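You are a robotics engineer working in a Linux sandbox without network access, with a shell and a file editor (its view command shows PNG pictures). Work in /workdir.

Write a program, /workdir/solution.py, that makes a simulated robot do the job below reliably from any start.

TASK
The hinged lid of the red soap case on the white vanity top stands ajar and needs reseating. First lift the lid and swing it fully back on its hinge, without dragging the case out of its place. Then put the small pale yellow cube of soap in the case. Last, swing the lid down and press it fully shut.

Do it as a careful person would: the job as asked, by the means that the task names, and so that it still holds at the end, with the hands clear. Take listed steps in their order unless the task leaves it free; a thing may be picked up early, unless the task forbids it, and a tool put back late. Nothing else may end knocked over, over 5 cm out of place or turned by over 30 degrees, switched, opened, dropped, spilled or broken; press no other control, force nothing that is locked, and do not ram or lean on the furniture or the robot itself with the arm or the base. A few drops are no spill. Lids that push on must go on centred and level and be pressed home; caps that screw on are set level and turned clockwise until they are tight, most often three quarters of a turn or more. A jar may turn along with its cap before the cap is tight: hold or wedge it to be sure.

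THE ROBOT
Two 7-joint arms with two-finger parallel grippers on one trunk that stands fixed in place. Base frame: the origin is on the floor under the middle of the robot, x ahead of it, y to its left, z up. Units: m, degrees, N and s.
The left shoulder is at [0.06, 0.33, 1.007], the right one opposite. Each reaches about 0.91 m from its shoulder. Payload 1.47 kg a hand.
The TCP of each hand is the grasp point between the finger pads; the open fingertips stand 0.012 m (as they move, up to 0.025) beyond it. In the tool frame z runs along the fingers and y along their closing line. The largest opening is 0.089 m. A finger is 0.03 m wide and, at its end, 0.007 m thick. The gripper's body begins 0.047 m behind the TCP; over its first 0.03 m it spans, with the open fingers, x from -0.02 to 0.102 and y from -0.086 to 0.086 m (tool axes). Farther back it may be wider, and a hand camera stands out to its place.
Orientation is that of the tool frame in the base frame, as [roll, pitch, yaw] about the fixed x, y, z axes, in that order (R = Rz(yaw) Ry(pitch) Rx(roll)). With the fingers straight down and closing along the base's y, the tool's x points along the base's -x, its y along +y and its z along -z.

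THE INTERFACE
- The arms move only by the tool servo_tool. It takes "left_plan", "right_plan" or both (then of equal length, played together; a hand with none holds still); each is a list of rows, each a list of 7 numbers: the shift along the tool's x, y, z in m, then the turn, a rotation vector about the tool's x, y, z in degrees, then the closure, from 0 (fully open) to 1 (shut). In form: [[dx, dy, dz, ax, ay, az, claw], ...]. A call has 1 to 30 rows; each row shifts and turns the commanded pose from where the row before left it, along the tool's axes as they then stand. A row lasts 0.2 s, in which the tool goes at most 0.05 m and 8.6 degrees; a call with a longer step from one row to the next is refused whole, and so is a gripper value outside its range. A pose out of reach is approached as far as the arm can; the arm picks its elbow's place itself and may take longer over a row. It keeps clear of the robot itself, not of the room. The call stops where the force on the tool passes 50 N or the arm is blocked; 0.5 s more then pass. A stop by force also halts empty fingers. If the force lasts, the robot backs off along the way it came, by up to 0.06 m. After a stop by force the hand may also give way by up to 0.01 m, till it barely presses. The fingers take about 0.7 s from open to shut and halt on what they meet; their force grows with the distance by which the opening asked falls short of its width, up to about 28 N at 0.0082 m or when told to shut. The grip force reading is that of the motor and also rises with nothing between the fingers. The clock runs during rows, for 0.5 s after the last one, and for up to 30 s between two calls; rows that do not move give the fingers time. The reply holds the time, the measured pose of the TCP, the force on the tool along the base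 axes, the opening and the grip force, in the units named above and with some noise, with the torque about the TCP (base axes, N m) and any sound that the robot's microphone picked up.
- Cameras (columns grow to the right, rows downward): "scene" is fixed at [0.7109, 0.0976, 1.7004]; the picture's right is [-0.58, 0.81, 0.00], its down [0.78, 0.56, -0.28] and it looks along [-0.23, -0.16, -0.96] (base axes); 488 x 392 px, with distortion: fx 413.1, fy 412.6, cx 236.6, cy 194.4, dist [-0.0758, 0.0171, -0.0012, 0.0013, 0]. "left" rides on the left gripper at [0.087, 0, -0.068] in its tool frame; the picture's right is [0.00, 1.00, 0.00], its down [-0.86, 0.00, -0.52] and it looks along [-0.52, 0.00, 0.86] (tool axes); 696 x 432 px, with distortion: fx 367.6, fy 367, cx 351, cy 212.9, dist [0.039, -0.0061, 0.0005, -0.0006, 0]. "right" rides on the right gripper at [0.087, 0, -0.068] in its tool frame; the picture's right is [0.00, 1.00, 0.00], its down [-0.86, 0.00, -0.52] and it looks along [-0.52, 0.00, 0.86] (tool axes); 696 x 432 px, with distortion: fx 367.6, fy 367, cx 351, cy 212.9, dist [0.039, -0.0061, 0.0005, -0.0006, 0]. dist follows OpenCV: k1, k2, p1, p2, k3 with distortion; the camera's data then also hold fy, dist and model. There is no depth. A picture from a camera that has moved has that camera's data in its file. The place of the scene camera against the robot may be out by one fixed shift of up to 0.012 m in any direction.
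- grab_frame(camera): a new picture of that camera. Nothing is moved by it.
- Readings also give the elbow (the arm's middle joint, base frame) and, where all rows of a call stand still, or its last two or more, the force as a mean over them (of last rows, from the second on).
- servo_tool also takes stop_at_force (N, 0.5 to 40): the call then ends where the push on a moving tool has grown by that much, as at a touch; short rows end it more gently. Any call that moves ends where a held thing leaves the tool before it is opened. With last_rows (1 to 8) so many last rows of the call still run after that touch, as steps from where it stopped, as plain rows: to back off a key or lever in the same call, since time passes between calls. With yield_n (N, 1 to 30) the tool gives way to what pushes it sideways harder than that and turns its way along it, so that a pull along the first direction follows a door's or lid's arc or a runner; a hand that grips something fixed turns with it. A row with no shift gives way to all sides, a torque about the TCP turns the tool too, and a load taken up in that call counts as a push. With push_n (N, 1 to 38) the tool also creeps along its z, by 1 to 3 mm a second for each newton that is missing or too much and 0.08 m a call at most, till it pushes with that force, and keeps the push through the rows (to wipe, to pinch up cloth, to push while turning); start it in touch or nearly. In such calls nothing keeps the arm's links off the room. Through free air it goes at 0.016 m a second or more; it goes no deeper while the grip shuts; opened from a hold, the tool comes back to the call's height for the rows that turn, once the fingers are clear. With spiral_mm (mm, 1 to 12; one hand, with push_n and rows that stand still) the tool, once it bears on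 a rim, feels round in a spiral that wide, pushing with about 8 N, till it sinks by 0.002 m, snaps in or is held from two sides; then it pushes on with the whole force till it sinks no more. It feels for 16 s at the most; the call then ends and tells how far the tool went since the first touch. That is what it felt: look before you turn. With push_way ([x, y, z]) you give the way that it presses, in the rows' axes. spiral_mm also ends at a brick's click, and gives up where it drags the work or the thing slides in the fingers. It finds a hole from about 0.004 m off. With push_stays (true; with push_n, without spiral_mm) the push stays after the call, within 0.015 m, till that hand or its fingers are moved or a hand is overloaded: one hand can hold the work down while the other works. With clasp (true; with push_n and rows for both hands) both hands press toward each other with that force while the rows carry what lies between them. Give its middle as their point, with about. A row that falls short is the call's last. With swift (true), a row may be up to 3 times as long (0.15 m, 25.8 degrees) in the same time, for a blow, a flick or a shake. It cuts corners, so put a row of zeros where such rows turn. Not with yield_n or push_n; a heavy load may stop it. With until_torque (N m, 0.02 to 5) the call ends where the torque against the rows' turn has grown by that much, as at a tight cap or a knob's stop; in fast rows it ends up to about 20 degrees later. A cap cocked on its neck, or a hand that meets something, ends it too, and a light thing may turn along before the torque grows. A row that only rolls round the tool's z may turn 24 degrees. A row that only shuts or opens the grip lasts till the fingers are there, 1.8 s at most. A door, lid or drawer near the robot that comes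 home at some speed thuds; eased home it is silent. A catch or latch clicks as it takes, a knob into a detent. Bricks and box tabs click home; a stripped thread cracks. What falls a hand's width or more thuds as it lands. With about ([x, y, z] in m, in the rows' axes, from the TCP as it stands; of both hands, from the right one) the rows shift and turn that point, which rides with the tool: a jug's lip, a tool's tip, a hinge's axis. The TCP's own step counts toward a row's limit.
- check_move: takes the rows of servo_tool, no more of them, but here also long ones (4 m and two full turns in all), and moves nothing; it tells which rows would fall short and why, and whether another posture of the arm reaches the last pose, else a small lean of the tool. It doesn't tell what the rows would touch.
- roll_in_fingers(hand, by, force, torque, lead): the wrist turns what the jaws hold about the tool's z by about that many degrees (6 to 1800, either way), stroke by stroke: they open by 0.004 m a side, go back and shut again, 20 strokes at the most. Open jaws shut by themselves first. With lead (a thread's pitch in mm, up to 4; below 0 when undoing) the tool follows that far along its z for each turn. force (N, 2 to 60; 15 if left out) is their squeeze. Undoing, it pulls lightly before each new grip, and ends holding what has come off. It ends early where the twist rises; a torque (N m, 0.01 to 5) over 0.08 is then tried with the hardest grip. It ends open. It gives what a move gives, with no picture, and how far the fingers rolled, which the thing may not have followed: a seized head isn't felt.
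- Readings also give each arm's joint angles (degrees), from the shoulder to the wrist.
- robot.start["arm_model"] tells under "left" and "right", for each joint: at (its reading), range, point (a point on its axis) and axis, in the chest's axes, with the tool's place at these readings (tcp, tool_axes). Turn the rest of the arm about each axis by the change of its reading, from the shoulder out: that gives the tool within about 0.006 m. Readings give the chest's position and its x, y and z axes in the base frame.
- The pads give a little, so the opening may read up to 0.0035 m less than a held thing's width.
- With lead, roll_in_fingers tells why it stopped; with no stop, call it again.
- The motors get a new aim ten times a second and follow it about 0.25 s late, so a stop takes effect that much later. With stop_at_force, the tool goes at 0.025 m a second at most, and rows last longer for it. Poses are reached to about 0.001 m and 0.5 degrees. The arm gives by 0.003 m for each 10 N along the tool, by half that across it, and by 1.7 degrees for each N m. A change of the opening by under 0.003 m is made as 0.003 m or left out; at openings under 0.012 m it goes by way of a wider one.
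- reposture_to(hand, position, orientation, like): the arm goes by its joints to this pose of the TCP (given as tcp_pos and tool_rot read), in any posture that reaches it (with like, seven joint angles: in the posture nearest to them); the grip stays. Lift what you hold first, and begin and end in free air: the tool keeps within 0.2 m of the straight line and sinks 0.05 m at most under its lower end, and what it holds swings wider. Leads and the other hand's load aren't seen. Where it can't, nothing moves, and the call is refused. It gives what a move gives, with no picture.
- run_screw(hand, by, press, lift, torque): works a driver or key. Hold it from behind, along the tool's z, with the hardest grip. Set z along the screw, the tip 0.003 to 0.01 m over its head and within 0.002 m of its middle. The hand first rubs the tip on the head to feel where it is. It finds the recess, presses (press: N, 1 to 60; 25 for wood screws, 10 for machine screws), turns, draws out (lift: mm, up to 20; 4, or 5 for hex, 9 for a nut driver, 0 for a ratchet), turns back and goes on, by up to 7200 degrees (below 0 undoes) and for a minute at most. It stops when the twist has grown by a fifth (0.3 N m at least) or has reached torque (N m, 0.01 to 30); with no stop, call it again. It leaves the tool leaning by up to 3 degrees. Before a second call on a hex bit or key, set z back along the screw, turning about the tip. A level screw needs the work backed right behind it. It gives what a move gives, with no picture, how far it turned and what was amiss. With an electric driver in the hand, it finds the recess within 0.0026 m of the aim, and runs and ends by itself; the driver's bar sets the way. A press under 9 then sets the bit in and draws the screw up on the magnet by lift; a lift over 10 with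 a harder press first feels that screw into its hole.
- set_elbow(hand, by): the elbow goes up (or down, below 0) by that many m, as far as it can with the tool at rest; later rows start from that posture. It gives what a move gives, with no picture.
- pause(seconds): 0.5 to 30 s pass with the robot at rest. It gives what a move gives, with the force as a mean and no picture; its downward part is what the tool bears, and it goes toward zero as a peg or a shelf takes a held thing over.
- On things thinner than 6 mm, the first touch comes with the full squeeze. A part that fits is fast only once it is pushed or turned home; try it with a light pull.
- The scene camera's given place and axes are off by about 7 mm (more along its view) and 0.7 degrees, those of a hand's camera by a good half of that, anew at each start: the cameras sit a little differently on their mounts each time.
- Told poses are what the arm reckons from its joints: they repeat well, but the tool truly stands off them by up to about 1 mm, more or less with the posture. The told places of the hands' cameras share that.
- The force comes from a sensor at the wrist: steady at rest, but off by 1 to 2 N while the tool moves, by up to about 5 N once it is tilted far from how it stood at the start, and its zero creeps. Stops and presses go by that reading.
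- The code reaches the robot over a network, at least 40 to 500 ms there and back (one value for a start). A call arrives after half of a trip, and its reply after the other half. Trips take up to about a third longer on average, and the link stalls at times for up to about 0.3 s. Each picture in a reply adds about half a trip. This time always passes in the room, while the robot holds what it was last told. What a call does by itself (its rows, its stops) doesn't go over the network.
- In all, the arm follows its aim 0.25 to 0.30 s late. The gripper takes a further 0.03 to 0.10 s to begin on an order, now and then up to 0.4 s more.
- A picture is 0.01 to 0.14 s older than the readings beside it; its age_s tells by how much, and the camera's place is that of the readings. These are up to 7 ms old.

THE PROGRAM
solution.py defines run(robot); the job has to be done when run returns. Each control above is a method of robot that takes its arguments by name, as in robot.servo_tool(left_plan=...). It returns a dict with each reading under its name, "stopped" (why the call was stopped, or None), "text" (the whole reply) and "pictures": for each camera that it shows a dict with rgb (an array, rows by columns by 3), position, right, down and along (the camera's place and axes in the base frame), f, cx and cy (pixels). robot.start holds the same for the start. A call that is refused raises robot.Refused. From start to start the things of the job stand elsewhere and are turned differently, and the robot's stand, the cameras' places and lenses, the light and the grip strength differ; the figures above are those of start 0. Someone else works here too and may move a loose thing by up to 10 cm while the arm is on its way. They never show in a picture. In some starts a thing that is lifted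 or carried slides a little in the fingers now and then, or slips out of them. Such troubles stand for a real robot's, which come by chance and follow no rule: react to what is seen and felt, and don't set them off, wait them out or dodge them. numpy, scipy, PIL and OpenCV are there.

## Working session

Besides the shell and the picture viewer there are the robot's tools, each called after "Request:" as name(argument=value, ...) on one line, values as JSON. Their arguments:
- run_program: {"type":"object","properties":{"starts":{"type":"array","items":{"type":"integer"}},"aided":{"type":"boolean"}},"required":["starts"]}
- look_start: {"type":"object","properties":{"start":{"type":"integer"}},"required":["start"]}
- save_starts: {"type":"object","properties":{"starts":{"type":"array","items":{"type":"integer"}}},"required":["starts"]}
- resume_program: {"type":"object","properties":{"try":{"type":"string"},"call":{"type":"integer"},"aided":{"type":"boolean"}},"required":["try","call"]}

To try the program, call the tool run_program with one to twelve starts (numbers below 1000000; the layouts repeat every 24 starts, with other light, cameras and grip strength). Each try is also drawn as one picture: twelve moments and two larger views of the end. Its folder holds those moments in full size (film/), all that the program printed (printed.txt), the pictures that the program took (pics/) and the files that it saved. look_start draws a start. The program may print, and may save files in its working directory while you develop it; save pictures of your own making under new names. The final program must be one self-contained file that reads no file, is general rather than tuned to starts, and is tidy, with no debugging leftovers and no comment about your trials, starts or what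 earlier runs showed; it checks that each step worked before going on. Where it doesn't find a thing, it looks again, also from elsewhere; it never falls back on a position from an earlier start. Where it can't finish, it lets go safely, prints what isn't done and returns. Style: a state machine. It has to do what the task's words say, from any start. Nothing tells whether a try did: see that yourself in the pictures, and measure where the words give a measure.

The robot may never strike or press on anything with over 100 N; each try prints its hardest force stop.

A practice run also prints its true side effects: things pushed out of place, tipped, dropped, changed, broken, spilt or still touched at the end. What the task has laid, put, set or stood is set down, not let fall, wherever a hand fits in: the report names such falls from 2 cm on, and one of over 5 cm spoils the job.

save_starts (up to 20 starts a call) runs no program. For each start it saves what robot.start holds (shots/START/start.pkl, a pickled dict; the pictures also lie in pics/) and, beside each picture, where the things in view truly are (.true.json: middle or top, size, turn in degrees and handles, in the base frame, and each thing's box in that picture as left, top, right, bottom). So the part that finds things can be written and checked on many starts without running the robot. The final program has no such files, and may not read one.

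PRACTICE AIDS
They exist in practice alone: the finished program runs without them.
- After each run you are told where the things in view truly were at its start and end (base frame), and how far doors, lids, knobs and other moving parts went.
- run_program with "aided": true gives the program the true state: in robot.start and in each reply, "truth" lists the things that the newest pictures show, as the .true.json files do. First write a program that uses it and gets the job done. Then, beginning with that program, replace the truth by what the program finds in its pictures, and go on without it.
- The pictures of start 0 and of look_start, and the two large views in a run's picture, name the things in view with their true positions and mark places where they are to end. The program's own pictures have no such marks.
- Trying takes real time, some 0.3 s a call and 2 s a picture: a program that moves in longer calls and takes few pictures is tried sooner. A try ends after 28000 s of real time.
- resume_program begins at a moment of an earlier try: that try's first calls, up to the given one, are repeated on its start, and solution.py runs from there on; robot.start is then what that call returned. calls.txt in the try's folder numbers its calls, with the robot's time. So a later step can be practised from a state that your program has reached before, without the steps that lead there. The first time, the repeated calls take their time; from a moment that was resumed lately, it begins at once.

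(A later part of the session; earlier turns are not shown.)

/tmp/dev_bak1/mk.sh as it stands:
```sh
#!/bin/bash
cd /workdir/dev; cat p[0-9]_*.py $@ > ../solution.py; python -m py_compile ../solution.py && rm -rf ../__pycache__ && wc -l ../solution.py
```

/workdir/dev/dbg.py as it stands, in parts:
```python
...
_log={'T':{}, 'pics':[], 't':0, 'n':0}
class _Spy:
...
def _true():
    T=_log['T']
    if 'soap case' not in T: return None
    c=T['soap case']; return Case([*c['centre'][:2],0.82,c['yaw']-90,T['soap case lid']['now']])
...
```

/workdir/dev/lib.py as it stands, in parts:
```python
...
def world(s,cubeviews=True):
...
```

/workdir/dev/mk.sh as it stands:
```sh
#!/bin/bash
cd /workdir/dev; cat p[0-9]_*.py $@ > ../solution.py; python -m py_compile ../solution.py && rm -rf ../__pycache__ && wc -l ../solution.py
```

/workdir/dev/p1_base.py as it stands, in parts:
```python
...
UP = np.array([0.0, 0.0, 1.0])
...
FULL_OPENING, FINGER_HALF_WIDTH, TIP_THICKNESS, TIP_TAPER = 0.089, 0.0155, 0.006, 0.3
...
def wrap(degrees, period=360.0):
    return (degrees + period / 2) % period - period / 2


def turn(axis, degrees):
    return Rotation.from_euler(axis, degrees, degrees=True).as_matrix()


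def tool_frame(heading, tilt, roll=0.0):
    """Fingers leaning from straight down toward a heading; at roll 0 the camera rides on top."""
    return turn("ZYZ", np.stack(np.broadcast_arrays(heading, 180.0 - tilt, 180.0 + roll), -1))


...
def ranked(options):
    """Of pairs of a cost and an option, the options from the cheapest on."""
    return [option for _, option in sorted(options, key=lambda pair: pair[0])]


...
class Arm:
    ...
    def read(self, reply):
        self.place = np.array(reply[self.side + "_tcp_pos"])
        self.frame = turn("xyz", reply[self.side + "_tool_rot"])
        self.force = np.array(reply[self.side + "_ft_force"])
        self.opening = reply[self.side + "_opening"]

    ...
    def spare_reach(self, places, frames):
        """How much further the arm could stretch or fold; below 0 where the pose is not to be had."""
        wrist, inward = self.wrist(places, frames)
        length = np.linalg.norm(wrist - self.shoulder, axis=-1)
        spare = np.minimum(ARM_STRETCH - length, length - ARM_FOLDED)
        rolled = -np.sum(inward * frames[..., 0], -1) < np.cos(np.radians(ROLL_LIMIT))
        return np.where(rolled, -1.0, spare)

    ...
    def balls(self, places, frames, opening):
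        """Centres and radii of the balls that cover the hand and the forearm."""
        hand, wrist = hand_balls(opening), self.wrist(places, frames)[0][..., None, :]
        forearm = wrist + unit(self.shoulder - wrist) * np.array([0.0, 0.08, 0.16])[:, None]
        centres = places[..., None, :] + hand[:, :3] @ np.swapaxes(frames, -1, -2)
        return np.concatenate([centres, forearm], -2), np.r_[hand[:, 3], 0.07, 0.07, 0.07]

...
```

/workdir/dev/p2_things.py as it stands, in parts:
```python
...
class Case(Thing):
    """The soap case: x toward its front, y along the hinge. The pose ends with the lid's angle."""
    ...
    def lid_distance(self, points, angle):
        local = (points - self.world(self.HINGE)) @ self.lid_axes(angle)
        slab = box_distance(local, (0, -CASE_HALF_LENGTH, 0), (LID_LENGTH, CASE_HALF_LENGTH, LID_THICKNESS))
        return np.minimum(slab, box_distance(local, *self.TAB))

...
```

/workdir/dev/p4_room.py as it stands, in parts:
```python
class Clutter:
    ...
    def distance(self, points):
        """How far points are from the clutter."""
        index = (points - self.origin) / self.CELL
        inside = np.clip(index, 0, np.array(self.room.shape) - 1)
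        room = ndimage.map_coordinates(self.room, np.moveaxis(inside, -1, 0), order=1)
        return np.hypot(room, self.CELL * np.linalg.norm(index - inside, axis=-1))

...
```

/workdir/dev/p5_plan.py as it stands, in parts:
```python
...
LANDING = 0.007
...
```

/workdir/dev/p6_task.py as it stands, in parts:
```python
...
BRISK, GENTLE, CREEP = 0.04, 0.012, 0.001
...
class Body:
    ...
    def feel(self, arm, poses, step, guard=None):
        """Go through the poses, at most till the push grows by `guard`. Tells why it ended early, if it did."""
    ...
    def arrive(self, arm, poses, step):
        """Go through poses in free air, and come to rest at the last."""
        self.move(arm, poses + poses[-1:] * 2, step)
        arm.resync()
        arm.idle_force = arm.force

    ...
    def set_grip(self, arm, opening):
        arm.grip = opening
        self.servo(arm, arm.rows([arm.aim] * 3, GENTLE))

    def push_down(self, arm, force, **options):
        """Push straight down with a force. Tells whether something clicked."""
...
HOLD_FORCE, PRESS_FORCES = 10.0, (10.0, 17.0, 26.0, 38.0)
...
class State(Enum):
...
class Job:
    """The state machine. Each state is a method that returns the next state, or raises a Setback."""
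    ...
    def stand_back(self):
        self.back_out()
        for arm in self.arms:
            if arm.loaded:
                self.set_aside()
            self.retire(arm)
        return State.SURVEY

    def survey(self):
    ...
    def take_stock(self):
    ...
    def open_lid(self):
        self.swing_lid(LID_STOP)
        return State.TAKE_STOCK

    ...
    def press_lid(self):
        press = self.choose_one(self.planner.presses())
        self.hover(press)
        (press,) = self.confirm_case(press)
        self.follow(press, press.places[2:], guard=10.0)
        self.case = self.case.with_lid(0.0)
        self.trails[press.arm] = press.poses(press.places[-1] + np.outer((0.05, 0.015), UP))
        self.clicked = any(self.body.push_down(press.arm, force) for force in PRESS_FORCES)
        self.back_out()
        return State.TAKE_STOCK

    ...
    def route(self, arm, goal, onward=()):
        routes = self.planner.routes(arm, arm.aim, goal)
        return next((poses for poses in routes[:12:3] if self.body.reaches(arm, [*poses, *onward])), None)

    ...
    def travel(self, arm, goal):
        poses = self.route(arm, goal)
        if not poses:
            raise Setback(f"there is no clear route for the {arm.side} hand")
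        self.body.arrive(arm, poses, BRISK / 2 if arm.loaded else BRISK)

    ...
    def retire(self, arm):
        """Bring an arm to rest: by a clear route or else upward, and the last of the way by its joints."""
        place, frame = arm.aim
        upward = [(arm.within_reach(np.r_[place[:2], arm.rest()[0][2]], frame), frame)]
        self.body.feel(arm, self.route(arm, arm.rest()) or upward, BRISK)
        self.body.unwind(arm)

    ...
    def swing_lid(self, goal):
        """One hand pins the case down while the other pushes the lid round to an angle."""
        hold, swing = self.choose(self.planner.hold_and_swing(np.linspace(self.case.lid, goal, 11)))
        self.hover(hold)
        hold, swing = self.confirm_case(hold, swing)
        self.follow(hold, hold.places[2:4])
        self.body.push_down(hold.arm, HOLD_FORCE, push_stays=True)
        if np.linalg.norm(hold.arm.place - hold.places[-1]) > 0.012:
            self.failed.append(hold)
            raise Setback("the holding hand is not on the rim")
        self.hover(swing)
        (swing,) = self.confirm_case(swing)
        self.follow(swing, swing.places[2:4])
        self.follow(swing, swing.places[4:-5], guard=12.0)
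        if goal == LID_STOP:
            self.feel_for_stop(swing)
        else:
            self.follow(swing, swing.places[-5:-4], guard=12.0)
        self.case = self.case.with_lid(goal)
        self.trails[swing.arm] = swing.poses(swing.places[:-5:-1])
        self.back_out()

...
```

```bash
cd /workdir/dev; python - <<'E'
s=open('p6_task.py').read()
def rep(a,b,n=1):
    global s
    assert s.count(a)==n,(a,s.count(a))
    s=s.replace(a,b)
rep('''        self.body.push_down(hold.arm, HOLD_FORCE, push_stays=True)
''','''        self.body.push_down(hold.arm, HOLD_FORCE, push_stays=True)
        self.trails[hold.arm].append((hold.arm.place + LANDING * UP, hold.arm.frame))
''')
rep('''        self.trails[press.arm] = press.poses(press.places[-1] + np.outer((0.05, 0.015), UP))
        self.clicked = any(self.body.push_down(press.arm, force) for force in PRESS_FORCES)
''','''        self.trails[press.arm] = press.poses([press.places[-1] + 0.05 * UP])
        self.clicked = any(self.body.push_down(press.arm, force) for force in PRESS_FORCES)
        self.trails[press.arm].append((press.arm.place + 0.02 * UP, press.arm.frame))
''')
open('p6_task.py','w').write(s)
E
cat > relayout.py <<'E'
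TARGET={(0.65,-0.075):-42,(0.65,0.128):31,(0.633,0.164):32,(0.706,-0.04):-44,(0.734,0.031):14,(0.624,0.161):40,(0.686,-0.11):-45,(0.721,0.064):13,(0.671,0.273):5,(0.543,0.096):180,(0.726,0.254):62}
class _R:
    def __init__(s,r,start): s._r=r; s.start=start; s.Refused=r.Refused
    def __getattr__(s,n): return getattr(s._r,n)
def run(robot):
    spy=_Spy(robot); j=Job(spy); j.stand_back(); j.survey()
    want=min(TARGET.items(),key=lambda kv:np.linalg.norm(j.case.foot[:2]-kv[0]))[1]
    for _ in range(6):
        c=j.case; d=wrap(want-c.heading)
        if abs(d)<4: break
        opts=[]
        for dd in (d,d/2,d/3):
            for arm in j.arms:
                for h in (90,-90):
                    for tilt in (0,-12,12,-24,24):
                        F=tool_frame(c.heading+h,tilt); p=c.world([-0.002,0,0.019])-0.019*F[:,2]
                        poses=[(p+z*UP,F) for z in (0.10,0.05,0,0.006)]
                        for t in np.linspace(0,1,7)[1:]:
                            R=turn('z',dd*t); poses.append((c.foot+R@(p-c.foot)+0.006*UP,R@F))
                        poses+=[(poses[-1][0]+z*UP,poses[-1][1]) for z in (-0.006,0.05,0.10)]
                        P,Fs=(np.array(x) for x in zip(*poses)); cc,rr=arm.balls(P,Fs,FULL_OPENING)
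                        sp=arm.spare_reach(P,Fs).min(); room=(j.clutter.distance(cc)-rr).min()
                        if sp>0 and room>0.002: opts.append((abs(tilt)/50-abs(dd)/10-min(sp,0.03)*10,(arm,poses,dd)))
        for arm,poses,dd in ranked(opts):
            arm.grip=FULL_OPENING
            if j.route(arm,poses[0],poses[1:]): break
        else: print('cannot turn'); break
        j.travel(arm,poses[0]); j.body.arrive(arm,poses[1:3],GENTLE); j.body.set_grip(arm,0.064)
        j.body.feel(arm,poses[3:-2],GENTLE); j.body.set_grip(arm,FULL_OPENING); j.body.arrive(arm,poses[-2:],GENTLE)
        j.case=Case([*c.foot,c.heading+dd,c.lid]); j.retire(arm); j.survey()
    print('=== turned',_true().pose,'call',_log['n'])
    last=spy.pause(seconds=0.5); start=dict(robot.start); start.update(last)
    try: Job(_R(spy,start)).run()
    finally:
        print('end',_true().pose)
        pickle.dump(dict(pics=_log['pics'],start={k:v for k,v in robot.start.items() if k!='pictures'}),open('log.pkl','wb'))
E
./mk.sh dbg.py relayout.py
```

```text
1445 ../solution.py
```

Request:
run_program(starts=[4,10,2,14,9], aided=true)

```text
start 4: the program ran to its end; ended at 446 s after 246 calls; force stops 0; side effects: soap case was pushed out of place; picture: runs/022_start4/film.png
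truly, at the start (base frame, m): soap case lid middle [0.649, -0.082, 0.875], turned to 29.8 degrees (shut 0.0, open 130.0); soap cube middle [0.57, -0.208, 0.832], turned -86.0 degrees; soap case middle [0.65, -0.075, 0.836], turned 168.0 degrees; drinking glass middle [0.569, 0.34, 0.868], turned -90.0 degrees
truly, at the end (base frame, m): soap case lid middle [0.646, -0.073, 0.87], turned to 20.5 degrees (shut 0.0, open 130.0); soap cube middle [0.57, -0.208, 0.832], turned -86.0 degrees; soap case middle [0.649, -0.075, 0.836], turned 48.0 degrees; drinking glass middle [0.569, 0.34, 0.868], turned -90.0 degrees
truly, parts that move: soap case lid turns from 0 (shut) to 130 (open) degrees: 29.8 at the start, 20.5 to 29.8 on the way, 20.5 at the end; toothbrush button slides from 0 (shut) to 3 (open) mm: -0 at the start, -0 to -0 on the way, -0 at the end; brush head turns from 0 (shut) to 360 (open) degrees: -0 at the start, -0 to -0 on the way, -0 at the end; charger contact lid turns from 0 (shut) to 100 (open) degrees: 100 at the start, 100 to 100 on the way, 100 at the end; vaporiser switch turns from -9 (shut) to 9 (open) degrees: -9 at the start, -9 to -9 on the way, -9 at the end; roller heater switch turns from -9 (shut) to 9 (open) degrees: -9 at the start, -9 to -9 on the way, -9 at the end; hair dryer switch turns from -9 (shut) to 9 (open) degrees: -9 at the start, -9 to -9 on the way, -9 at the end; vanity top right drawer slides from 0 (shut) to 362 (open) mm: 0 at the start, 0 to 0 on the way, 0 at the end
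#35 t66 ([0.1, 0.4, 3.5, 0.1, -0.4], 29.8) OPEN_LID
#74 t147 ([-0.4, 0.2, 3.3, -0.3, 0.6], 20.5) OPEN_LID
=== turned [  0.649  -0.075   0.82  -42.     20.5  ] call 74
#108 t204 ([-0.3, 0.4, 3.5, -0.3, 0.5], 20.5) OPEN_LID
Setback in swinging the lid back: there is no room for the hands, or they do not reach
#141 t261 ([-0.4, 0.4, 3.3, -0.2, 0.7], 20.5) OPEN_LID
Setback in swinging the lid back: there is no room for the hands, or they do not reach
#174 t319 ([-0.4, 0.4, 3.4, -0.2, 0.6], 20.5) OPEN_LID
Setback in swinging the lid back: there is no room for the hands, or they do not reach
#207 t377 ([-0.3, 0.4, 3.0, -0.2, 0.5], 20.5) OPEN_LID
Setback in swinging the lid back: there is no room for the hands, or they do not reach
#240 t434 ([-0.5, 0.2, 3.2, -0.3, 0.5], 20.5) OPEN_LID
Setback in swinging the lid back: there is no room for the hands, or they do not reach
Not done: swinging the lid back, putting the soap in the case, pressing the lid shut.
end [  0.649  -0.075   0.82  -42.     20.5  ]

start 10: the program ran to its end; ended at 429 s after 246 calls; force stops 0; side effects: soap case was pushed out of place; picture: runs/022_start10/film.png
truly, at the start (base frame, m): soap case lid middle [0.644, 0.131, 0.875], turned to 29.8 degrees (shut 0.0, open 130.0); soap cube middle [0.567, -0.236, 0.832], turned -81.0 degrees; soap case middle [0.65, 0.128, 0.836], turned 61.0 degrees; drinking glass middle [0.569, 0.34, 0.868], turned -90.0 degrees; hair dryer middle [0.749, -0.22, 0.852], turned -90.0 degrees
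truly, at the end (base frame, m): soap case lid middle [0.646, 0.125, 0.87], turned to 20.3 degrees (shut 0.0, open 130.0); soap cube middle [0.567, -0.236, 0.832], turned -81.0 degrees; soap case middle [0.649, 0.127, 0.836], turned 121.0 degrees; drinking glass middle [0.569, 0.34, 0.868], turned -90.0 degrees
truly, parts that move: soap case lid turns from 0 (shut) to 130 (open) degrees: 29.8 at the start, 20.3 to 29.8 on the way, 20.3 at the end; toothbrush button slides from 0 (shut) to 3 (open) mm: -0 at the start, -0 to -0 on the way, -0 at the end; brush head turns from 0 (shut) to 360 (open) degrees: -0 at the start, -0 to -0 on the way, -0 at the end; roller heater switch turns from -9 (shut) to 9 (open) degrees: -9 at the start, -9 to -9 on the way, -9 at the end; vaporiser switch turns from -9 (shut) to 9 (open) degrees: -9 at the start, -9 to -9 on the way, -9 at the end; charger contact lid turns from 0 (shut) to 100 (open) degrees: 100 at the start, 100 to 100 on the way, 100 at the end; hair dryer switch turns from -9 (shut) to 9 (open) degrees: -9 at the start, -9 to -9 on the way, -9 at the end; vanity top right drawer slides from 0 (shut) to 362 (open) mm: 0 at the start, 0 to 0 on the way, 0 at the end
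#35 t65 ([-0.3, 0.3, 1.2, -0.3, 0.9], 29.8) OPEN_LID
#74 t142 ([0.1, 0.8, 1.6, -0.1, 0.9], 20.3) OPEN_LID
=== turned [ 0.649  0.127  0.82  31.    20.3  ] call 74
#108 t196 ([0.2, 0.6, 1.3, -0.0, 1.0], 20.3) OPEN_LID
Setback in swinging the lid back: there is no room for the hands, or they do not reach
#141 t252 ([0.1, 0.7, 1.5, -0.1, 0.8], 20.3) OPEN_LID
Setback in swinging the lid back: there is no room for the hands, or they do not reach
#174 t307 ([0.1, 0.6, 1.7, -0.1, 0.9], 20.3) OPEN_LID
Setback in swinging the lid back: there is no room for the hands, or they do not reach
#207 t362 ([0.2, 0.6, 1.4, -0.1, 0.8], 20.3) OPEN_LID
Setback in swinging the lid back: there is no room for the hands, or they do not reach
#240 t418 ([0.2, 0.6, 1.3, -0.1, 1.0], 20.3) OPEN_LID
Setback in swinging the lid back: there is no room for the hands, or they do not reach
Not done: swinging the lid back, putting the soap in the case, pressing the lid shut.
end [ 0.649  0.127  0.82  31.    20.3  ]

start 2: the program ran to its end; ended at 506 s after 245 calls; force stops 0; side effects: soap case was pushed out of place; picture: runs/022_start2/film.png
truly, at the start (base frame, m): soap case lid middle [0.635, 0.157, 0.875], turned to 29.8 degrees (shut 0.0, open 130.0); soap cube middle [0.74, -0.029, 0.832], turned -49.0 degrees; soap case middle [0.633, 0.164, 0.836], turned -163.0 degrees; drinking glass middle [0.569, 0.39, 0.868], turned -90.0 degrees; hair roller middle [0.689, 0.35, 0.851], turned -90.0 degrees; hair roller middle [0.689, 0.41, 0.851], turned -90.0 degrees
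truly, at the end (base frame, m): soap case lid middle [0.629, 0.164, 0.87], turned to 19.9 degrees (shut 0.0, open 130.0); soap cube middle [0.74, -0.029, 0.832], turned -49.0 degrees; soap case middle [0.632, 0.166, 0.836], turned 122.0 degrees; drinking glass middle [0.569, 0.39, 0.868], turned -90.0 degrees
truly, parts that move: soap case lid turns from 0 (shut) to 130 (open) degrees: 29.8 at the start, 19.9 to 29.8 on the way, 19.9 at the end; brush head turns from 0 (shut) to 360 (open) degrees: -0 at the start, -0 to -0 on the way, -0 at the end; roller heater switch turns from -9 (shut) to 9 (open) degrees: -9 at the start, -9 to -9 on the way, -9 at the end; vaporiser switch turns from -9 (shut) to 9 (open) degrees: -9 at the start, -9 to -9 on the way, -9 at the end; toothbrush button slides from 0 (shut) to 3 (open) mm: -0 at the start, -0 to -0 on the way, -0 at the end; charger contact lid turns from 0 (shut) to 100 (open) degrees: 100 at the start, 100 to 100 on the way, 100 at the end; hair dryer switch turns from -9 (shut) to 9 (open) degrees: -9 at the start, -9 to -9 on the way, -9 at the end; vanity top right drawer slides from 0 (shut) to 362 (open) mm: 0 at the start, 0 to 0 on the way, 0 at the end
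#35 t76 ([1.2, 0.4, 1.7, 0.5, 0.6], 29.8) OPEN_LID
#73 t161 ([0.9, 0.9, 1.2, 0.5, 1.6], 19.9) OPEN_LID
=== turned [ 0.632  0.166  0.82  32.    19.9  ] call 73
#107 t227 ([0.9, 0.7, 1.6, 0.5, 0.7], 19.9) OPEN_LID
Setback in swinging the lid back: there is no room for the hands, or they do not reach
#140 t294 ([0.9, 0.8, 1.6, 0.4, 1.5], 19.9) OPEN_LID
Setback in swinging the lid back: there is no room for the hands, or they do not reach
#173 t361 ([0.8, 0.7, 1.5, 0.4, 1.6], 19.9) OPEN_LID
Setback in swinging the lid back: there is no room for the hands, or they do not reach
#206 t427 ([0.8, 0.9, 1.4, 0.5, 1.6], 19.9) OPEN_LID
Setback in swinging the lid back: there is no room for the hands, or they do not reach
#239 t494 ([0.8, 0.9, 1.4, 0.5, 1.4], 19.9) OPEN_LID
Setback in swinging the lid back: there is no room for the hands, or they do not reach
Not done: swinging the lid back, putting the soap in the case, pressing the lid shut.
end [ 0.632  0.166  0.82  32.    19.9  ]

start 14: the program ran to its end; ended at 466 s after 245 calls; force stops 0; side effects: soap case was pushed out of place; picture: runs/022_start14/film.png
truly, at the start (base frame, m): soap case lid middle [0.704, -0.047, 0.875], turned to 29.8 degrees (shut 0.0, open 130.0); soap cube middle [0.775, 0.086, 0.832], turned 2.0 degrees; soap case middle [0.706, -0.04, 0.836], turned 166.0 degrees; drinking glass middle [0.569, 0.34, 0.868], turned -90.0 degrees; hair roller middle [0.689, 0.3, 0.851], turned -90.0 degrees; hair roller middle [0.689, 0.36, 0.851], turned -90.0 degrees; mosquito mat middle [0.749, 0.17, 0.822], turned -90.0 degrees; mosquito mat middle [0.749, 0.12, 0.822], turned -75.0 degrees; hair dryer middle [0.749, -0.221, 0.852], turned -90.0 degrees; roller heater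 switch middle [0.794, 0.265, 0.845], turned to -9.0 degrees (shut -9.0, open 9.0)
truly, at the end (base frame, m): soap case lid middle [0.701, -0.04, 0.87], turned to 20.5 degrees (shut 0.0, open 130.0); soap cube middle [0.775, 0.086, 0.832], turned 2.0 degrees; soap case middle [0.705, -0.039, 0.836], turned 106.0 degrees; drinking glass middle [0.569, 0.34, 0.868], turned -90.0 degrees
truly, parts that move: soap case lid turns from 0 (shut) to 130 (open) degrees: 29.8 at the start, 20.5 to 29.8 on the way, 20.5 at the end; roller heater switch turns from -9 (shut) to 9 (open) degrees: -9 at the start, -9 to -9 on the way, -9 at the end; toothbrush button slides from 0 (shut) to 3 (open) mm: -0 at the start, -0 to -0 on the way, -0 at the end; brush head turns from 0 (shut) to 360 (open) degrees: -0 at the start, -0 to -0 on the way, -0 at the end; charger contact lid turns from 0 (shut) to 100 (open) degrees: 100 at the start, 100 to 100 on the way, 100 at the end; vaporiser switch turns from -9 (shut) to 9 (open) degrees: -9 at the start, -9 to -9 on the way, -9 at the end; hair dryer switch turns from -9 (shut) to 9 (open) degrees: -9 at the start, -9 to -9 on the way, -9 at the end; vanity top right drawer slides from 0 (shut) to 362 (open) mm: 0 at the start, 0 to 0 on the way, 0 at the end
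#35 t71 ([-1.5, -0.1, 2.5, 0.2, -0.1], 29.8) OPEN_LID
#73 t154 ([-1.6, -0.3, 1.8, 0.3, 0.8], 20.5) OPEN_LID
cannot turn
=== turned [ 0.705 -0.039  0.82  16.    20.5  ] call 73
#107 t214 ([-1.4, -0.2, 1.5, 0.3, 0.7], 20.5) OPEN_LID
Setback in swinging the lid back: there is no room for the hands, or they do not reach
#140 t274 ([-1.5, -0.3, 1.7, 0.3, 0.7], 20.5) OPEN_LID
Setback in swinging the lid back: there is no room for the hands, or they do not reach
#173 t334 ([-1.5, -0.1, 1.8, 0.3, 0.7], 20.5) OPEN_LID
Setback in swinging the lid back: there is no room for the hands, or they do not reach
#206 t394 ([-1.5, -0.2, 1.6, 0.3, 0.7], 20.5) OPEN_LID
Setback in swinging the lid back: there is no room for the hands, or they do not reach
#239 t455 ([-1.3, -0.1, 1.3, 0.3, 0.6], 20.5) OPEN_LID
Setback in swinging the lid back: there is no room for the hands, or they do not reach
Not done: swinging the lid back, putting the soap in the case, pressing the lid shut.
end [ 0.705 -0.039  0.82  16.    20.5  ]

start 9: the program ran to its end; ended at 480 s after 283 calls; force stops 0; side effects: soap case was pushed out of place; picture: runs/022_start9/film.png
truly, at the start (base frame, m): soap case lid middle [0.739, 0.026, 0.875], turned to 29.8 degrees (shut 0.0, open 130.0); soap cube middle [0.564, -0.214, 0.832], turned 140.0 degrees; soap case middle [0.734, 0.031, 0.836], turned -136.0 degrees; hair dryer middle [0.749, -0.221, 0.852], turned -90.0 degrees; hair dryer switch middle [0.744, -0.262, 0.872], turned to -9.0 degrees (shut -9.0, open 9.0); drinking glass middle [0.569, 0.34, 0.868], turned -90.0 degrees
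truly, at the end (base frame, m): soap case lid middle [0.73, 0.029, 0.87], turned to 20.3 degrees (shut 0.0, open 130.0); soap cube middle [0.564, -0.214, 0.832], turned 140.0 degrees; soap case middle [0.733, 0.03, 0.836], turned 104.0 degrees; drinking glass middle [0.569, 0.34, 0.868], turned -90.0 degrees; toothbrush button middle [0.674, 0.52, 0.91], slid to -0.0 (shut 0.0, open 0.003)
truly, parts that move: soap case lid turns from 0 (shut) to 130 (open) degrees: 29.8 at the start, 20.3 to 29.8 on the way, 20.3 at the end; hair dryer switch turns from -9 (shut) to 9 (open) degrees: -9 at the start, -9 to -9 on the way, -9 at the end; toothbrush button slides from 0 (shut) to 3 (open) mm: -0 at the start, -0 to -0 on the way, -0 at the end; brush head turns from 0 (shut) to 360 (open) degrees: -0 at the start, -0 to -0 on the way, -0 at the end; vaporiser switch turns from -9 (shut) to 9 (open) degrees: -9 at the start, -9 to -9 on the way, -9 at the end; roller heater switch turns from -9 (shut) to 9 (open) degrees: -9 at the start, -9 to -9 on the way, -9 at the end; charger contact lid turns from 0 (shut) to 100 (open) degrees: 100 at the start, 100 to 100 on the way, 100 at the end
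#35 t62 ([-0.7, -0.8, 1.0, -0.2, -0.2], 29.8) OPEN_LID
#73 t134 ([-0.8, -0.9, 0.5, 0.0, -0.0], 21.1) OPEN_LID
#111 t207 ([0.0, -0.5, 0.4, 0.1, 0.3], 20.3) OPEN_LID
=== turned [ 0.733  0.03   0.82  14.    20.3  ] call 111
#145 t259 ([-0.1, -0.6, 0.5, 0.1, -0.2], 20.3) OPEN_LID
Setback in swinging the lid back: there is no room for the hands, or they do not reach
#178 t311 ([-0.0, -0.4, 0.4, 0.1, 0.2], 20.3) OPEN_LID
Setback in swinging the lid back: there is no room for the hands, or they do not reach
#211 t364 ([-0.1, -0.5, 0.5, 0.1, 0.2], 20.3) OPEN_LID
Setback in swinging the lid back: there is no room for the hands, or they do not reach
#244 t416 ([-0.2, -0.4, 0.5, -0.0, 0.3], 20.3) OPEN_LID
Setback in swinging the lid back: there is no room for the hands, or they do not reach
#277 t469 ([-0.2, -0.5, 0.6, 0.0, 0.2], 20.3) OPEN_LID
Setback in swinging the lid back: there is no room for the hands, or they do not reach
Not done: swinging the lid back, putting the soap in the case, pressing the lid shut.
end [ 0.733  0.03   0.82  14.    20.3  ]
```

```bash
cd /workdir/dev; python - <<'E'
s=open('relayout.py').read()
def rep(a,b,n=1):
    global s
    assert s.count(a)==n,(a,s.count(a))
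    s=s.replace(a,b)
rep("j.stand_back(); j.survey()\n","j.stand_back(); j.survey(); j.open_lid(); j.take_stock()\n")
rep("for h in (90,-90):","for h in (0,180):")
rep("(0,-12,12,-24,24):","(0,12,24,32) if h else (0,-12,-24,-32):")
rep("p=c.world([-0.002,0,0.019])-0.019*F[:,2]","p=c.world([0.0,0,0.019])-0.016*F[:,2]")
rep("F=tool_frame(c.heading+h,tilt);","F=tool_frame(c.heading+h,tilt*SG);")
rep("            for arm in j.arms:\n","            for arm,SG in product(j.arms,(1,-1)):\n")
rep("if sp>0 and room>0.002:","if sp>0 and room>0.002 and (c.lid_distance(cc[:3],130)-rr).min()>0.002:")
rep("            arm.grip=FULL_OPENING\n","            arm.grip=0.05\n")
rep("j.body.set_grip(arm,0.064)","j.body.set_grip(arm,0.085)")
rep("j.body.set_grip(arm,FULL_OPENING)","j.body.set_grip(arm,0.05)")
rep("    print('=== turned'","    j.swing_lid(30.5); j.take_stock()\n    print('=== turned'")
rep("    try: Job(_R(spy,start)).run()","    Job.find_soap=lambda s: State.DONE\n    try: Job(_R(spy,start)).run()")
open('relayout.py','w').write(s)
E
./mk.sh dbg.py relayout.py
```

```text
1447 ../solution.py
```

Request:
run_program(starts=[4,10,2,8], aided=true)

```text
start 4: the program crashed; ended at 105 s after 49 calls; force stops 0; side effects: soap case is still touched; picture: runs/023_start4/film.png
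truly, at the start (base frame, m): soap case lid middle [0.649, -0.082, 0.875], turned to 29.8 degrees (shut 0.0, open 130.0); soap cube middle [0.57, -0.208, 0.832], turned -86.0 degrees; soap case middle [0.65, -0.075, 0.836], turned 168.0 degrees; drinking glass middle [0.569, 0.34, 0.868], turned -90.0 degrees
truly, at the end (base frame, m): soap case lid middle [0.65, -0.083, 0.875], turned to 29.7 degrees (shut 0.0, open 130.0); soap cube middle [0.57, -0.208, 0.832], turned -86.0 degrees; soap case middle [0.652, -0.076, 0.836], turned 168.0 degrees; mosquito mat middle [0.749, 0.12, 0.822], turned -75.0 degrees; battery charger middle [0.871, 0.01, 0.856], turned -90.0 degrees; hair dryer middle [0.749, -0.221, 0.852], turned -90.0 degrees; mosquito mat middle [0.749, 0.17, 0.822], turned -90.0 degrees; hair dryer switch middle [0.744, -0.262, 0.872], turned to -9.0 degrees (shut -9.0, open 9.0); charger contact lid middle [0.923, 0.01, 0.927], turned to 100.0 degrees (shut 0.0, open 100.0); vaporiser switch middle [0.836, 0.15, 0.84], turned to -9.0 degrees (shut -9.0, open 9.0); mosquito vaporiser middle [0.887, 0.15, 0.842], turned -90.0 degrees; hair dryer cord middle [0.967, -0.177, 0.851]; roller heater switch middle [0.794, 0.265, 0.845], turned to -9.0 degrees (shut -9.0, open 9.0); hair roller middle [0.689, 0.3, 0.851], turned -90.0 degrees; battery charger plug middle [1.046, 0.01, 0.99], turned -90.0 degrees; hair dryer plug middle [1.046, -0.14, 0.99], turned -90.0 degrees
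truly, parts that move: soap case lid turns from 0 (shut) to 130 (open) degrees: 29.8 at the start, 29.7 to 29.8 on the way, 29.7 at the end; toothbrush button slides from 0 (shut) to 3 (open) mm: -0 at the start, -0 to -0 on the way, -0 at the end; brush head turns from 0 (shut) to 360 (open) degrees: -0 at the start, -0 to -0 on the way, -0 at the end; charger contact lid turns from 0 (shut) to 100 (open) degrees: 100 at the start, 100 to 100 on the way, 100 at the end; vaporiser switch turns from -9 (shut) to 9 (open) degrees: -9 at the start, -9 to -9 on the way, -9 at the end; roller heater switch turns from -9 (shut) to 9 (open) degrees: -9 at the start, -9 to -9 on the way, -9 at the end; hair dryer switch turns from -9 (shut) to 9 (open) degrees: -9 at the start, -9 to -9 on the way, -9 at the end; vanity top right drawer slides from 0 (shut) to 362 (open) mm: 0 at the start, 0 to 0 on the way, 0 at the end
#35 t66 ([0.2, 0.4, 3.5, 0.2, -0.5], 29.8) OPEN_LID
  plan | l 0.76 t50 h-80 c19 | r* 0.20 t48 h-31 c-173
   #49 r 0  F [-0.2, 0.0, 0.3] z 0.9774 right hand out of reach, approached as far as the arm can: row 2 (row 2: the arm would meet the other arm; short by 0.007 m and 0.
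Traceback (most recent call last):
  File "solution.py", line 1415, in run
    spy=_Spy(robot); j=Job(spy); j.stand_back(); j.survey(); j.open_lid(); j.take_stock()
                                                             ~~~~~~~~~~^^
  File "solution.py", line 1089, in open_lid
    self.swing_lid(LID_STOP)
    ~~~~~~~~~~~~~~^^^^^^^^^^
  File "solution.py", line 1316, in swing_lid
    self.hover(swing)
    ~~~~~~~~~~^^^^^^^
  File "solution.py", line 1273, in hover
    self.body.arrive(action.arm, [second], GENTLE)
    ~~~~~~~~~~~~~~~~^^^^^^^^^^^^^^^^^^^^^^^^^^^^^^
  File "solution.py", line 951, in arrive
    self.move(arm, poses + poses[-1:] * 2, step)
    ~~~~~~~~~^^^^^^^^^^^^^^^^^^^^^^^^^^^^^^^^^^^
  File "solution.py", line 947, in move
    raise Setback(f"the {arm.side} hand did not get through: {stopped}")
<run_path>.Setback: the right hand did not get through: it fell short

start 10: the program ran to its end; ended at 466 s after 243 calls; force stops 0; side effects: soap case was pushed out of place; picture: runs/023_start10/film.png
truly, at the start (base frame, m): soap case lid middle [0.644, 0.131, 0.875], turned to 29.8 degrees (shut 0.0, open 130.0); soap cube middle [0.567, -0.236, 0.832], turned -81.0 degrees; soap case middle [0.65, 0.128, 0.836], turned 61.0 degrees; drinking glass middle [0.569, 0.34, 0.868], turned -90.0 degrees; hair dryer middle [0.749, -0.22, 0.852], turned -90.0 degrees
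truly, at the end (base frame, m): soap case lid middle [0.59, 0.103, 0.876], turned to 130.0 degrees (shut 0.0, open 130.0); soap cube middle [0.567, -0.236, 0.832], turned -81.0 degrees; soap case middle [0.644, 0.13, 0.836], turned 117.0 degrees; brush head middle [0.678, 0.52, 1.032], turned to -0.0 degrees (shut 0.0, open 360.0); drinking glass middle [0.569, 0.34, 0.868], turned -90.0 degrees; toothbrush button middle [0.674, 0.52, 0.91], slid to -0.0 (shut 0.0, open 0.003)
truly, parts that move: soap case lid turns from 0 (shut) to 130 (open) degrees: 29.8 at the start, 25.7 to 130 on the way, 130 at the end; toothbrush button slides from 0 (shut) to 3 (open) mm: -0 at the start, -0 to -0 on the way, -0 at the end; brush head turns from 0 (shut) to 360 (open) degrees: -0 at the start, -0 to -0 on the way, -0 at the end; roller heater switch turns from -9 (shut) to 9 (open) degrees: -9 at the start, -9 to -9 on the way, -9 at the end; vaporiser switch turns from -9 (shut) to 9 (open) degrees: -9 at the start, -9 to -9 on the way, -9 at the end; charger contact lid turns from 0 (shut) to 100 (open) degrees: 100 at the start, 100 to 100 on the way, 100 at the end; hair dryer switch turns from -9 (shut) to 9 (open) degrees: -9 at the start, -9 to -9 on the way, -9 at the end; vanity top right drawer slides from 0 (shut) to 362 (open) mm: 0 at the start, 0 to 0 on the way, 0 at the end
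#35 t64 ([-0.1, 0.3, 1.3, -0.3, 1.1], 29.8) OPEN_LID
  plan | r 0.28 t57 h75 c-15 | l* 0.18 t0 h151 c61
   stop at 1.8 after 1 calls
#81 t161 ([-0.6, 0.2, 0.9, 0.2, 0.7], 130.0) FIND_SOAP
#119 t231 ([-0.1, 0.8, 1.9, -0.3, 0.6], 130.0) FIND_SOAP
  plan | l 1.51 t12 h-60 c-150 | r 0.07 t45 h78 c33
#164 t323 ([-0.2, 0.7, 2.0, -0.4, 0.7], 28.4) OPEN_LID
=== turned [ 0.649  0.129  0.82  33.    28.4  ] call 164
#198 t372 ([-0.0, 0.9, 1.4, -0.4, 0.7], 28.4) OPEN_LID
  plan | l 2.11 t12 h-45 c-135 | r* 2.85 t31 h106 c-52
   stop at 7.3 after 1 calls
   track 0.87 10.7
#243 t465 ([-0.0, 0.7, 1.4, -0.3, -0.0], 130.0) FIND_SOAP
Done: the lid was swung back, the soap is in the case and the lid is shut.
end [  0.644   0.13    0.82   27.    130.   ]

start 2: the program ran to its end; ended at 728 s after 324 calls; force stops 0; side effects: soap case was pushed out of place; picture: runs/023_start2/film.png
truly, at the start (base frame, m): soap case lid middle [0.635, 0.157, 0.875], turned to 29.8 degrees (shut 0.0, open 130.0); soap cube middle [0.74, -0.029, 0.832], turned -49.0 degrees; soap case middle [0.633, 0.164, 0.836], turned -163.0 degrees; drinking glass middle [0.569, 0.39, 0.868], turned -90.0 degrees; hair roller middle [0.689, 0.35, 0.851], turned -90.0 degrees; hair roller middle [0.689, 0.41, 0.851], turned -90.0 degrees
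truly, at the end (base frame, m): soap case lid middle [0.56, 0.127, 0.876], turned to 130.0 degrees (shut 0.0, open 130.0); soap cube middle [0.74, -0.029, 0.832], turned -49.0 degrees; soap case middle [0.614, 0.154, 0.836], turned 116.0 degrees; brush head middle [0.678, 0.57, 1.032], turned to -0.0 degrees (shut 0.0, open 360.0); drinking glass middle [0.569, 0.39, 0.868], turned -90.0 degrees
truly, parts that move: soap case lid turns from 0 (shut) to 130 (open) degrees: 29.8 at the start, 25.2 to 130 on the way, 130 at the end; brush head turns from 0 (shut) to 360 (open) degrees: -0 at the start, -0 to -0 on the way, -0 at the end; roller heater switch turns from -9 (shut) to 9 (open) degrees: -9 at the start, -9 to -9 on the way, -9 at the end; vaporiser switch turns from -9 (shut) to 9 (open) degrees: -9 at the start, -9 to -9 on the way, -9 at the end; toothbrush button slides from 0 (shut) to 3 (open) mm: -0 at the start, -0 to -0 on the way, -0 at the end; charger contact lid turns from 0 (shut) to 100 (open) degrees: 100 at the start, 100 to 100 on the way, 100 at the end; hair dryer switch turns from -9 (shut) to 9 (open) degrees: -9 at the start, -9 to -9 on the way, -9 at the end; vanity top right drawer slides from 0 (shut) to 362 (open) mm: 0 at the start, 0 to 0 on the way, 0 at the end
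#35 t76 ([1.2, 0.4, 1.7, 0.5, 0.7], 29.8) OPEN_LID
  plan | r 0.26 t65 h0 c90 | l 0.00 t10 h-72 c108
   stop at 1.5 after 1 calls
#82 t194 ([1.0, 0.3, 1.8, 0.8, 1.6], 130.0) FIND_SOAP
#121 t283 ([1.8, 0.6, 2.5, -0.0, 0.4], 130.0) FIND_SOAP
  plan | l 0.33 t19 h-97 c42 | r 0.07 t45 h76 c31
#167 t387 ([1.6, -0.0, 2.2, 0.1, -1.4], 28.3) OPEN_LID
=== turned [ 0.631  0.163  0.82  31.    28.3  ] call 167
#201 t449 ([1.9, 0.2, 1.5, 0.2, 1.4], 28.3) OPEN_LID
  plan | l 1.32 t19 h-82 c57 | r* 2.09 t31 h104 c-53
   track 0.48 3.0
   stop at 10.4 after 1 calls
   track 0.39 14.9
Setback in checking the case: the case or its lid is not where it should be
#279 t618 ([1.5, 0.9, 1.7, 0.3, 1.2], 32.3) OPEN_LID
  plan | l 0.44 t19 h-82 c57 | r* 0.92 t31 h102 c-56
   track 0.51 3.0
   stop at 6.1 after 1 calls
   track 0.84 6.9
#324 t726 ([2.0, -0.1, 1.8, 0.2, 0.7], 130.0) FIND_SOAP
Done: the lid was swung back, the soap is in the case and the lid is shut.
end [  0.614   0.154   0.82   26.    130.   ]

start 8: the program ran to its end; ended at 498 s after 245 calls; force stops 0; side effects: soap case was pushed out of place; picture: runs/023_start8/film.png
truly, at the start (base frame, m): soap case lid middle [0.631, 0.159, 0.875], turned to 29.8 degrees (shut 0.0, open 130.0); soap cube middle [0.629, -0.011, 0.832], turned 172.0 degrees; soap case middle [0.624, 0.161, 0.836], turned -110.0 degrees; drinking glass middle [0.619, 0.29, 0.868], turned -90.0 degrees; tissue wad middle [0.607, 0.523, 0.834], turned -89.0 degrees; toothbrush button middle [0.724, 0.47, 0.91], slid to -0.0 (shut 0.0, open 0.003); electric toothbrush middle [0.739, 0.47, 0.93], turned -90.0 degrees; hair roller middle [0.739, 0.31, 0.851], turned -90.0 degrees; lotion bottle middle [0.669, 0.64,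 0.911], turned -90.0 degrees; hair roller middle [0.739, 0.25, 0.851], turned -90.0 degrees
truly, at the end (base frame, m): soap case lid middle [0.576, 0.12, 0.876], turned to 130.0 degrees (shut 0.0, open 130.0); soap cube middle [0.629, -0.011, 0.832], turned 172.0 degrees; soap case middle [0.622, 0.159, 0.836], turned 130.0 degrees; brush head middle [0.728, 0.47, 1.032], turned to -0.0 degrees (shut 0.0, open 360.0); drinking glass middle [0.619, 0.29, 0.868], turned -90.0 degrees
truly, parts that move: soap case lid turns from 0 (shut) to 130 (open) degrees: 29.8 at the start, 27.2 to 130 on the way, 130 at the end; toothbrush button slides from 0 (shut) to 3 (open) mm: -0 at the start, -0 to -0 on the way, -0 at the end; brush head turns from 0 (shut) to 360 (open) degrees: -0 at the start, -0 to -0 on the way, -0 at the end; roller heater switch turns from -9 (shut) to 9 (open) degrees: -9 at the start, -9 to -9 on the way, -9 at the end; vaporiser switch turns from -9 (shut) to 9 (open) degrees: -9 at the start, -9 to -9 on the way, -9 at the end; charger contact lid turns from 0 (shut) to 100 (open) degrees: 100 at the start, 100 to 100 on the way, 100 at the end; bottle pump slides from 0 (shut) to 12 (open) mm: -0 at the start, -0 to -0 on the way, -0 at the end; vanity top middle drawer slides from 0 (shut) to 362 (open) mm: 0 at the start, 0 to 0 on the way, 0 at the end
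#35 t70 ([-0.6, -0.2, 0.9, -0.0, 0.6], 29.8) OPEN_LID
  plan | r 0.27 t65 h30 c120 | l* 0.04 t18 h37 c73
   stop at 2.3 after 1 calls
#81 t176 ([-0.1, -0.5, -0.0, 0.4, -0.7], 130.0) FIND_SOAP
#119 t254 ([-0.4, -0.6, 0.8, -0.3, 0.2], 130.0) FIND_SOAP
  plan | l 0.55 t29 h-92 c24 | r 0.02 t38 h66 c41
#164 t346 ([-1.1, -0.5, 0.8, -0.2, 1.2], 27.3) OPEN_LID
=== turned [ 0.622  0.159  0.82  41.    27.3  ] call 164
#198 t400 ([-0.4, -0.3, -0.4, -0.1, 1.2], 27.3) OPEN_LID
  plan | r 4.25 t66 h-16 c76 | l* 0.30 t20 h-139 c-49
   track 0.52 4.1
   stop at 0.9 after 2 calls
#245 t497 ([-0.9, 0.1, 0.8, 0.2, -0.2], 130.0) FIND_SOAP
Done: the lid was swung back, the soap is in the case and the lid is shut.
end [  0.622   0.159   0.82   40.    130.   ]
```

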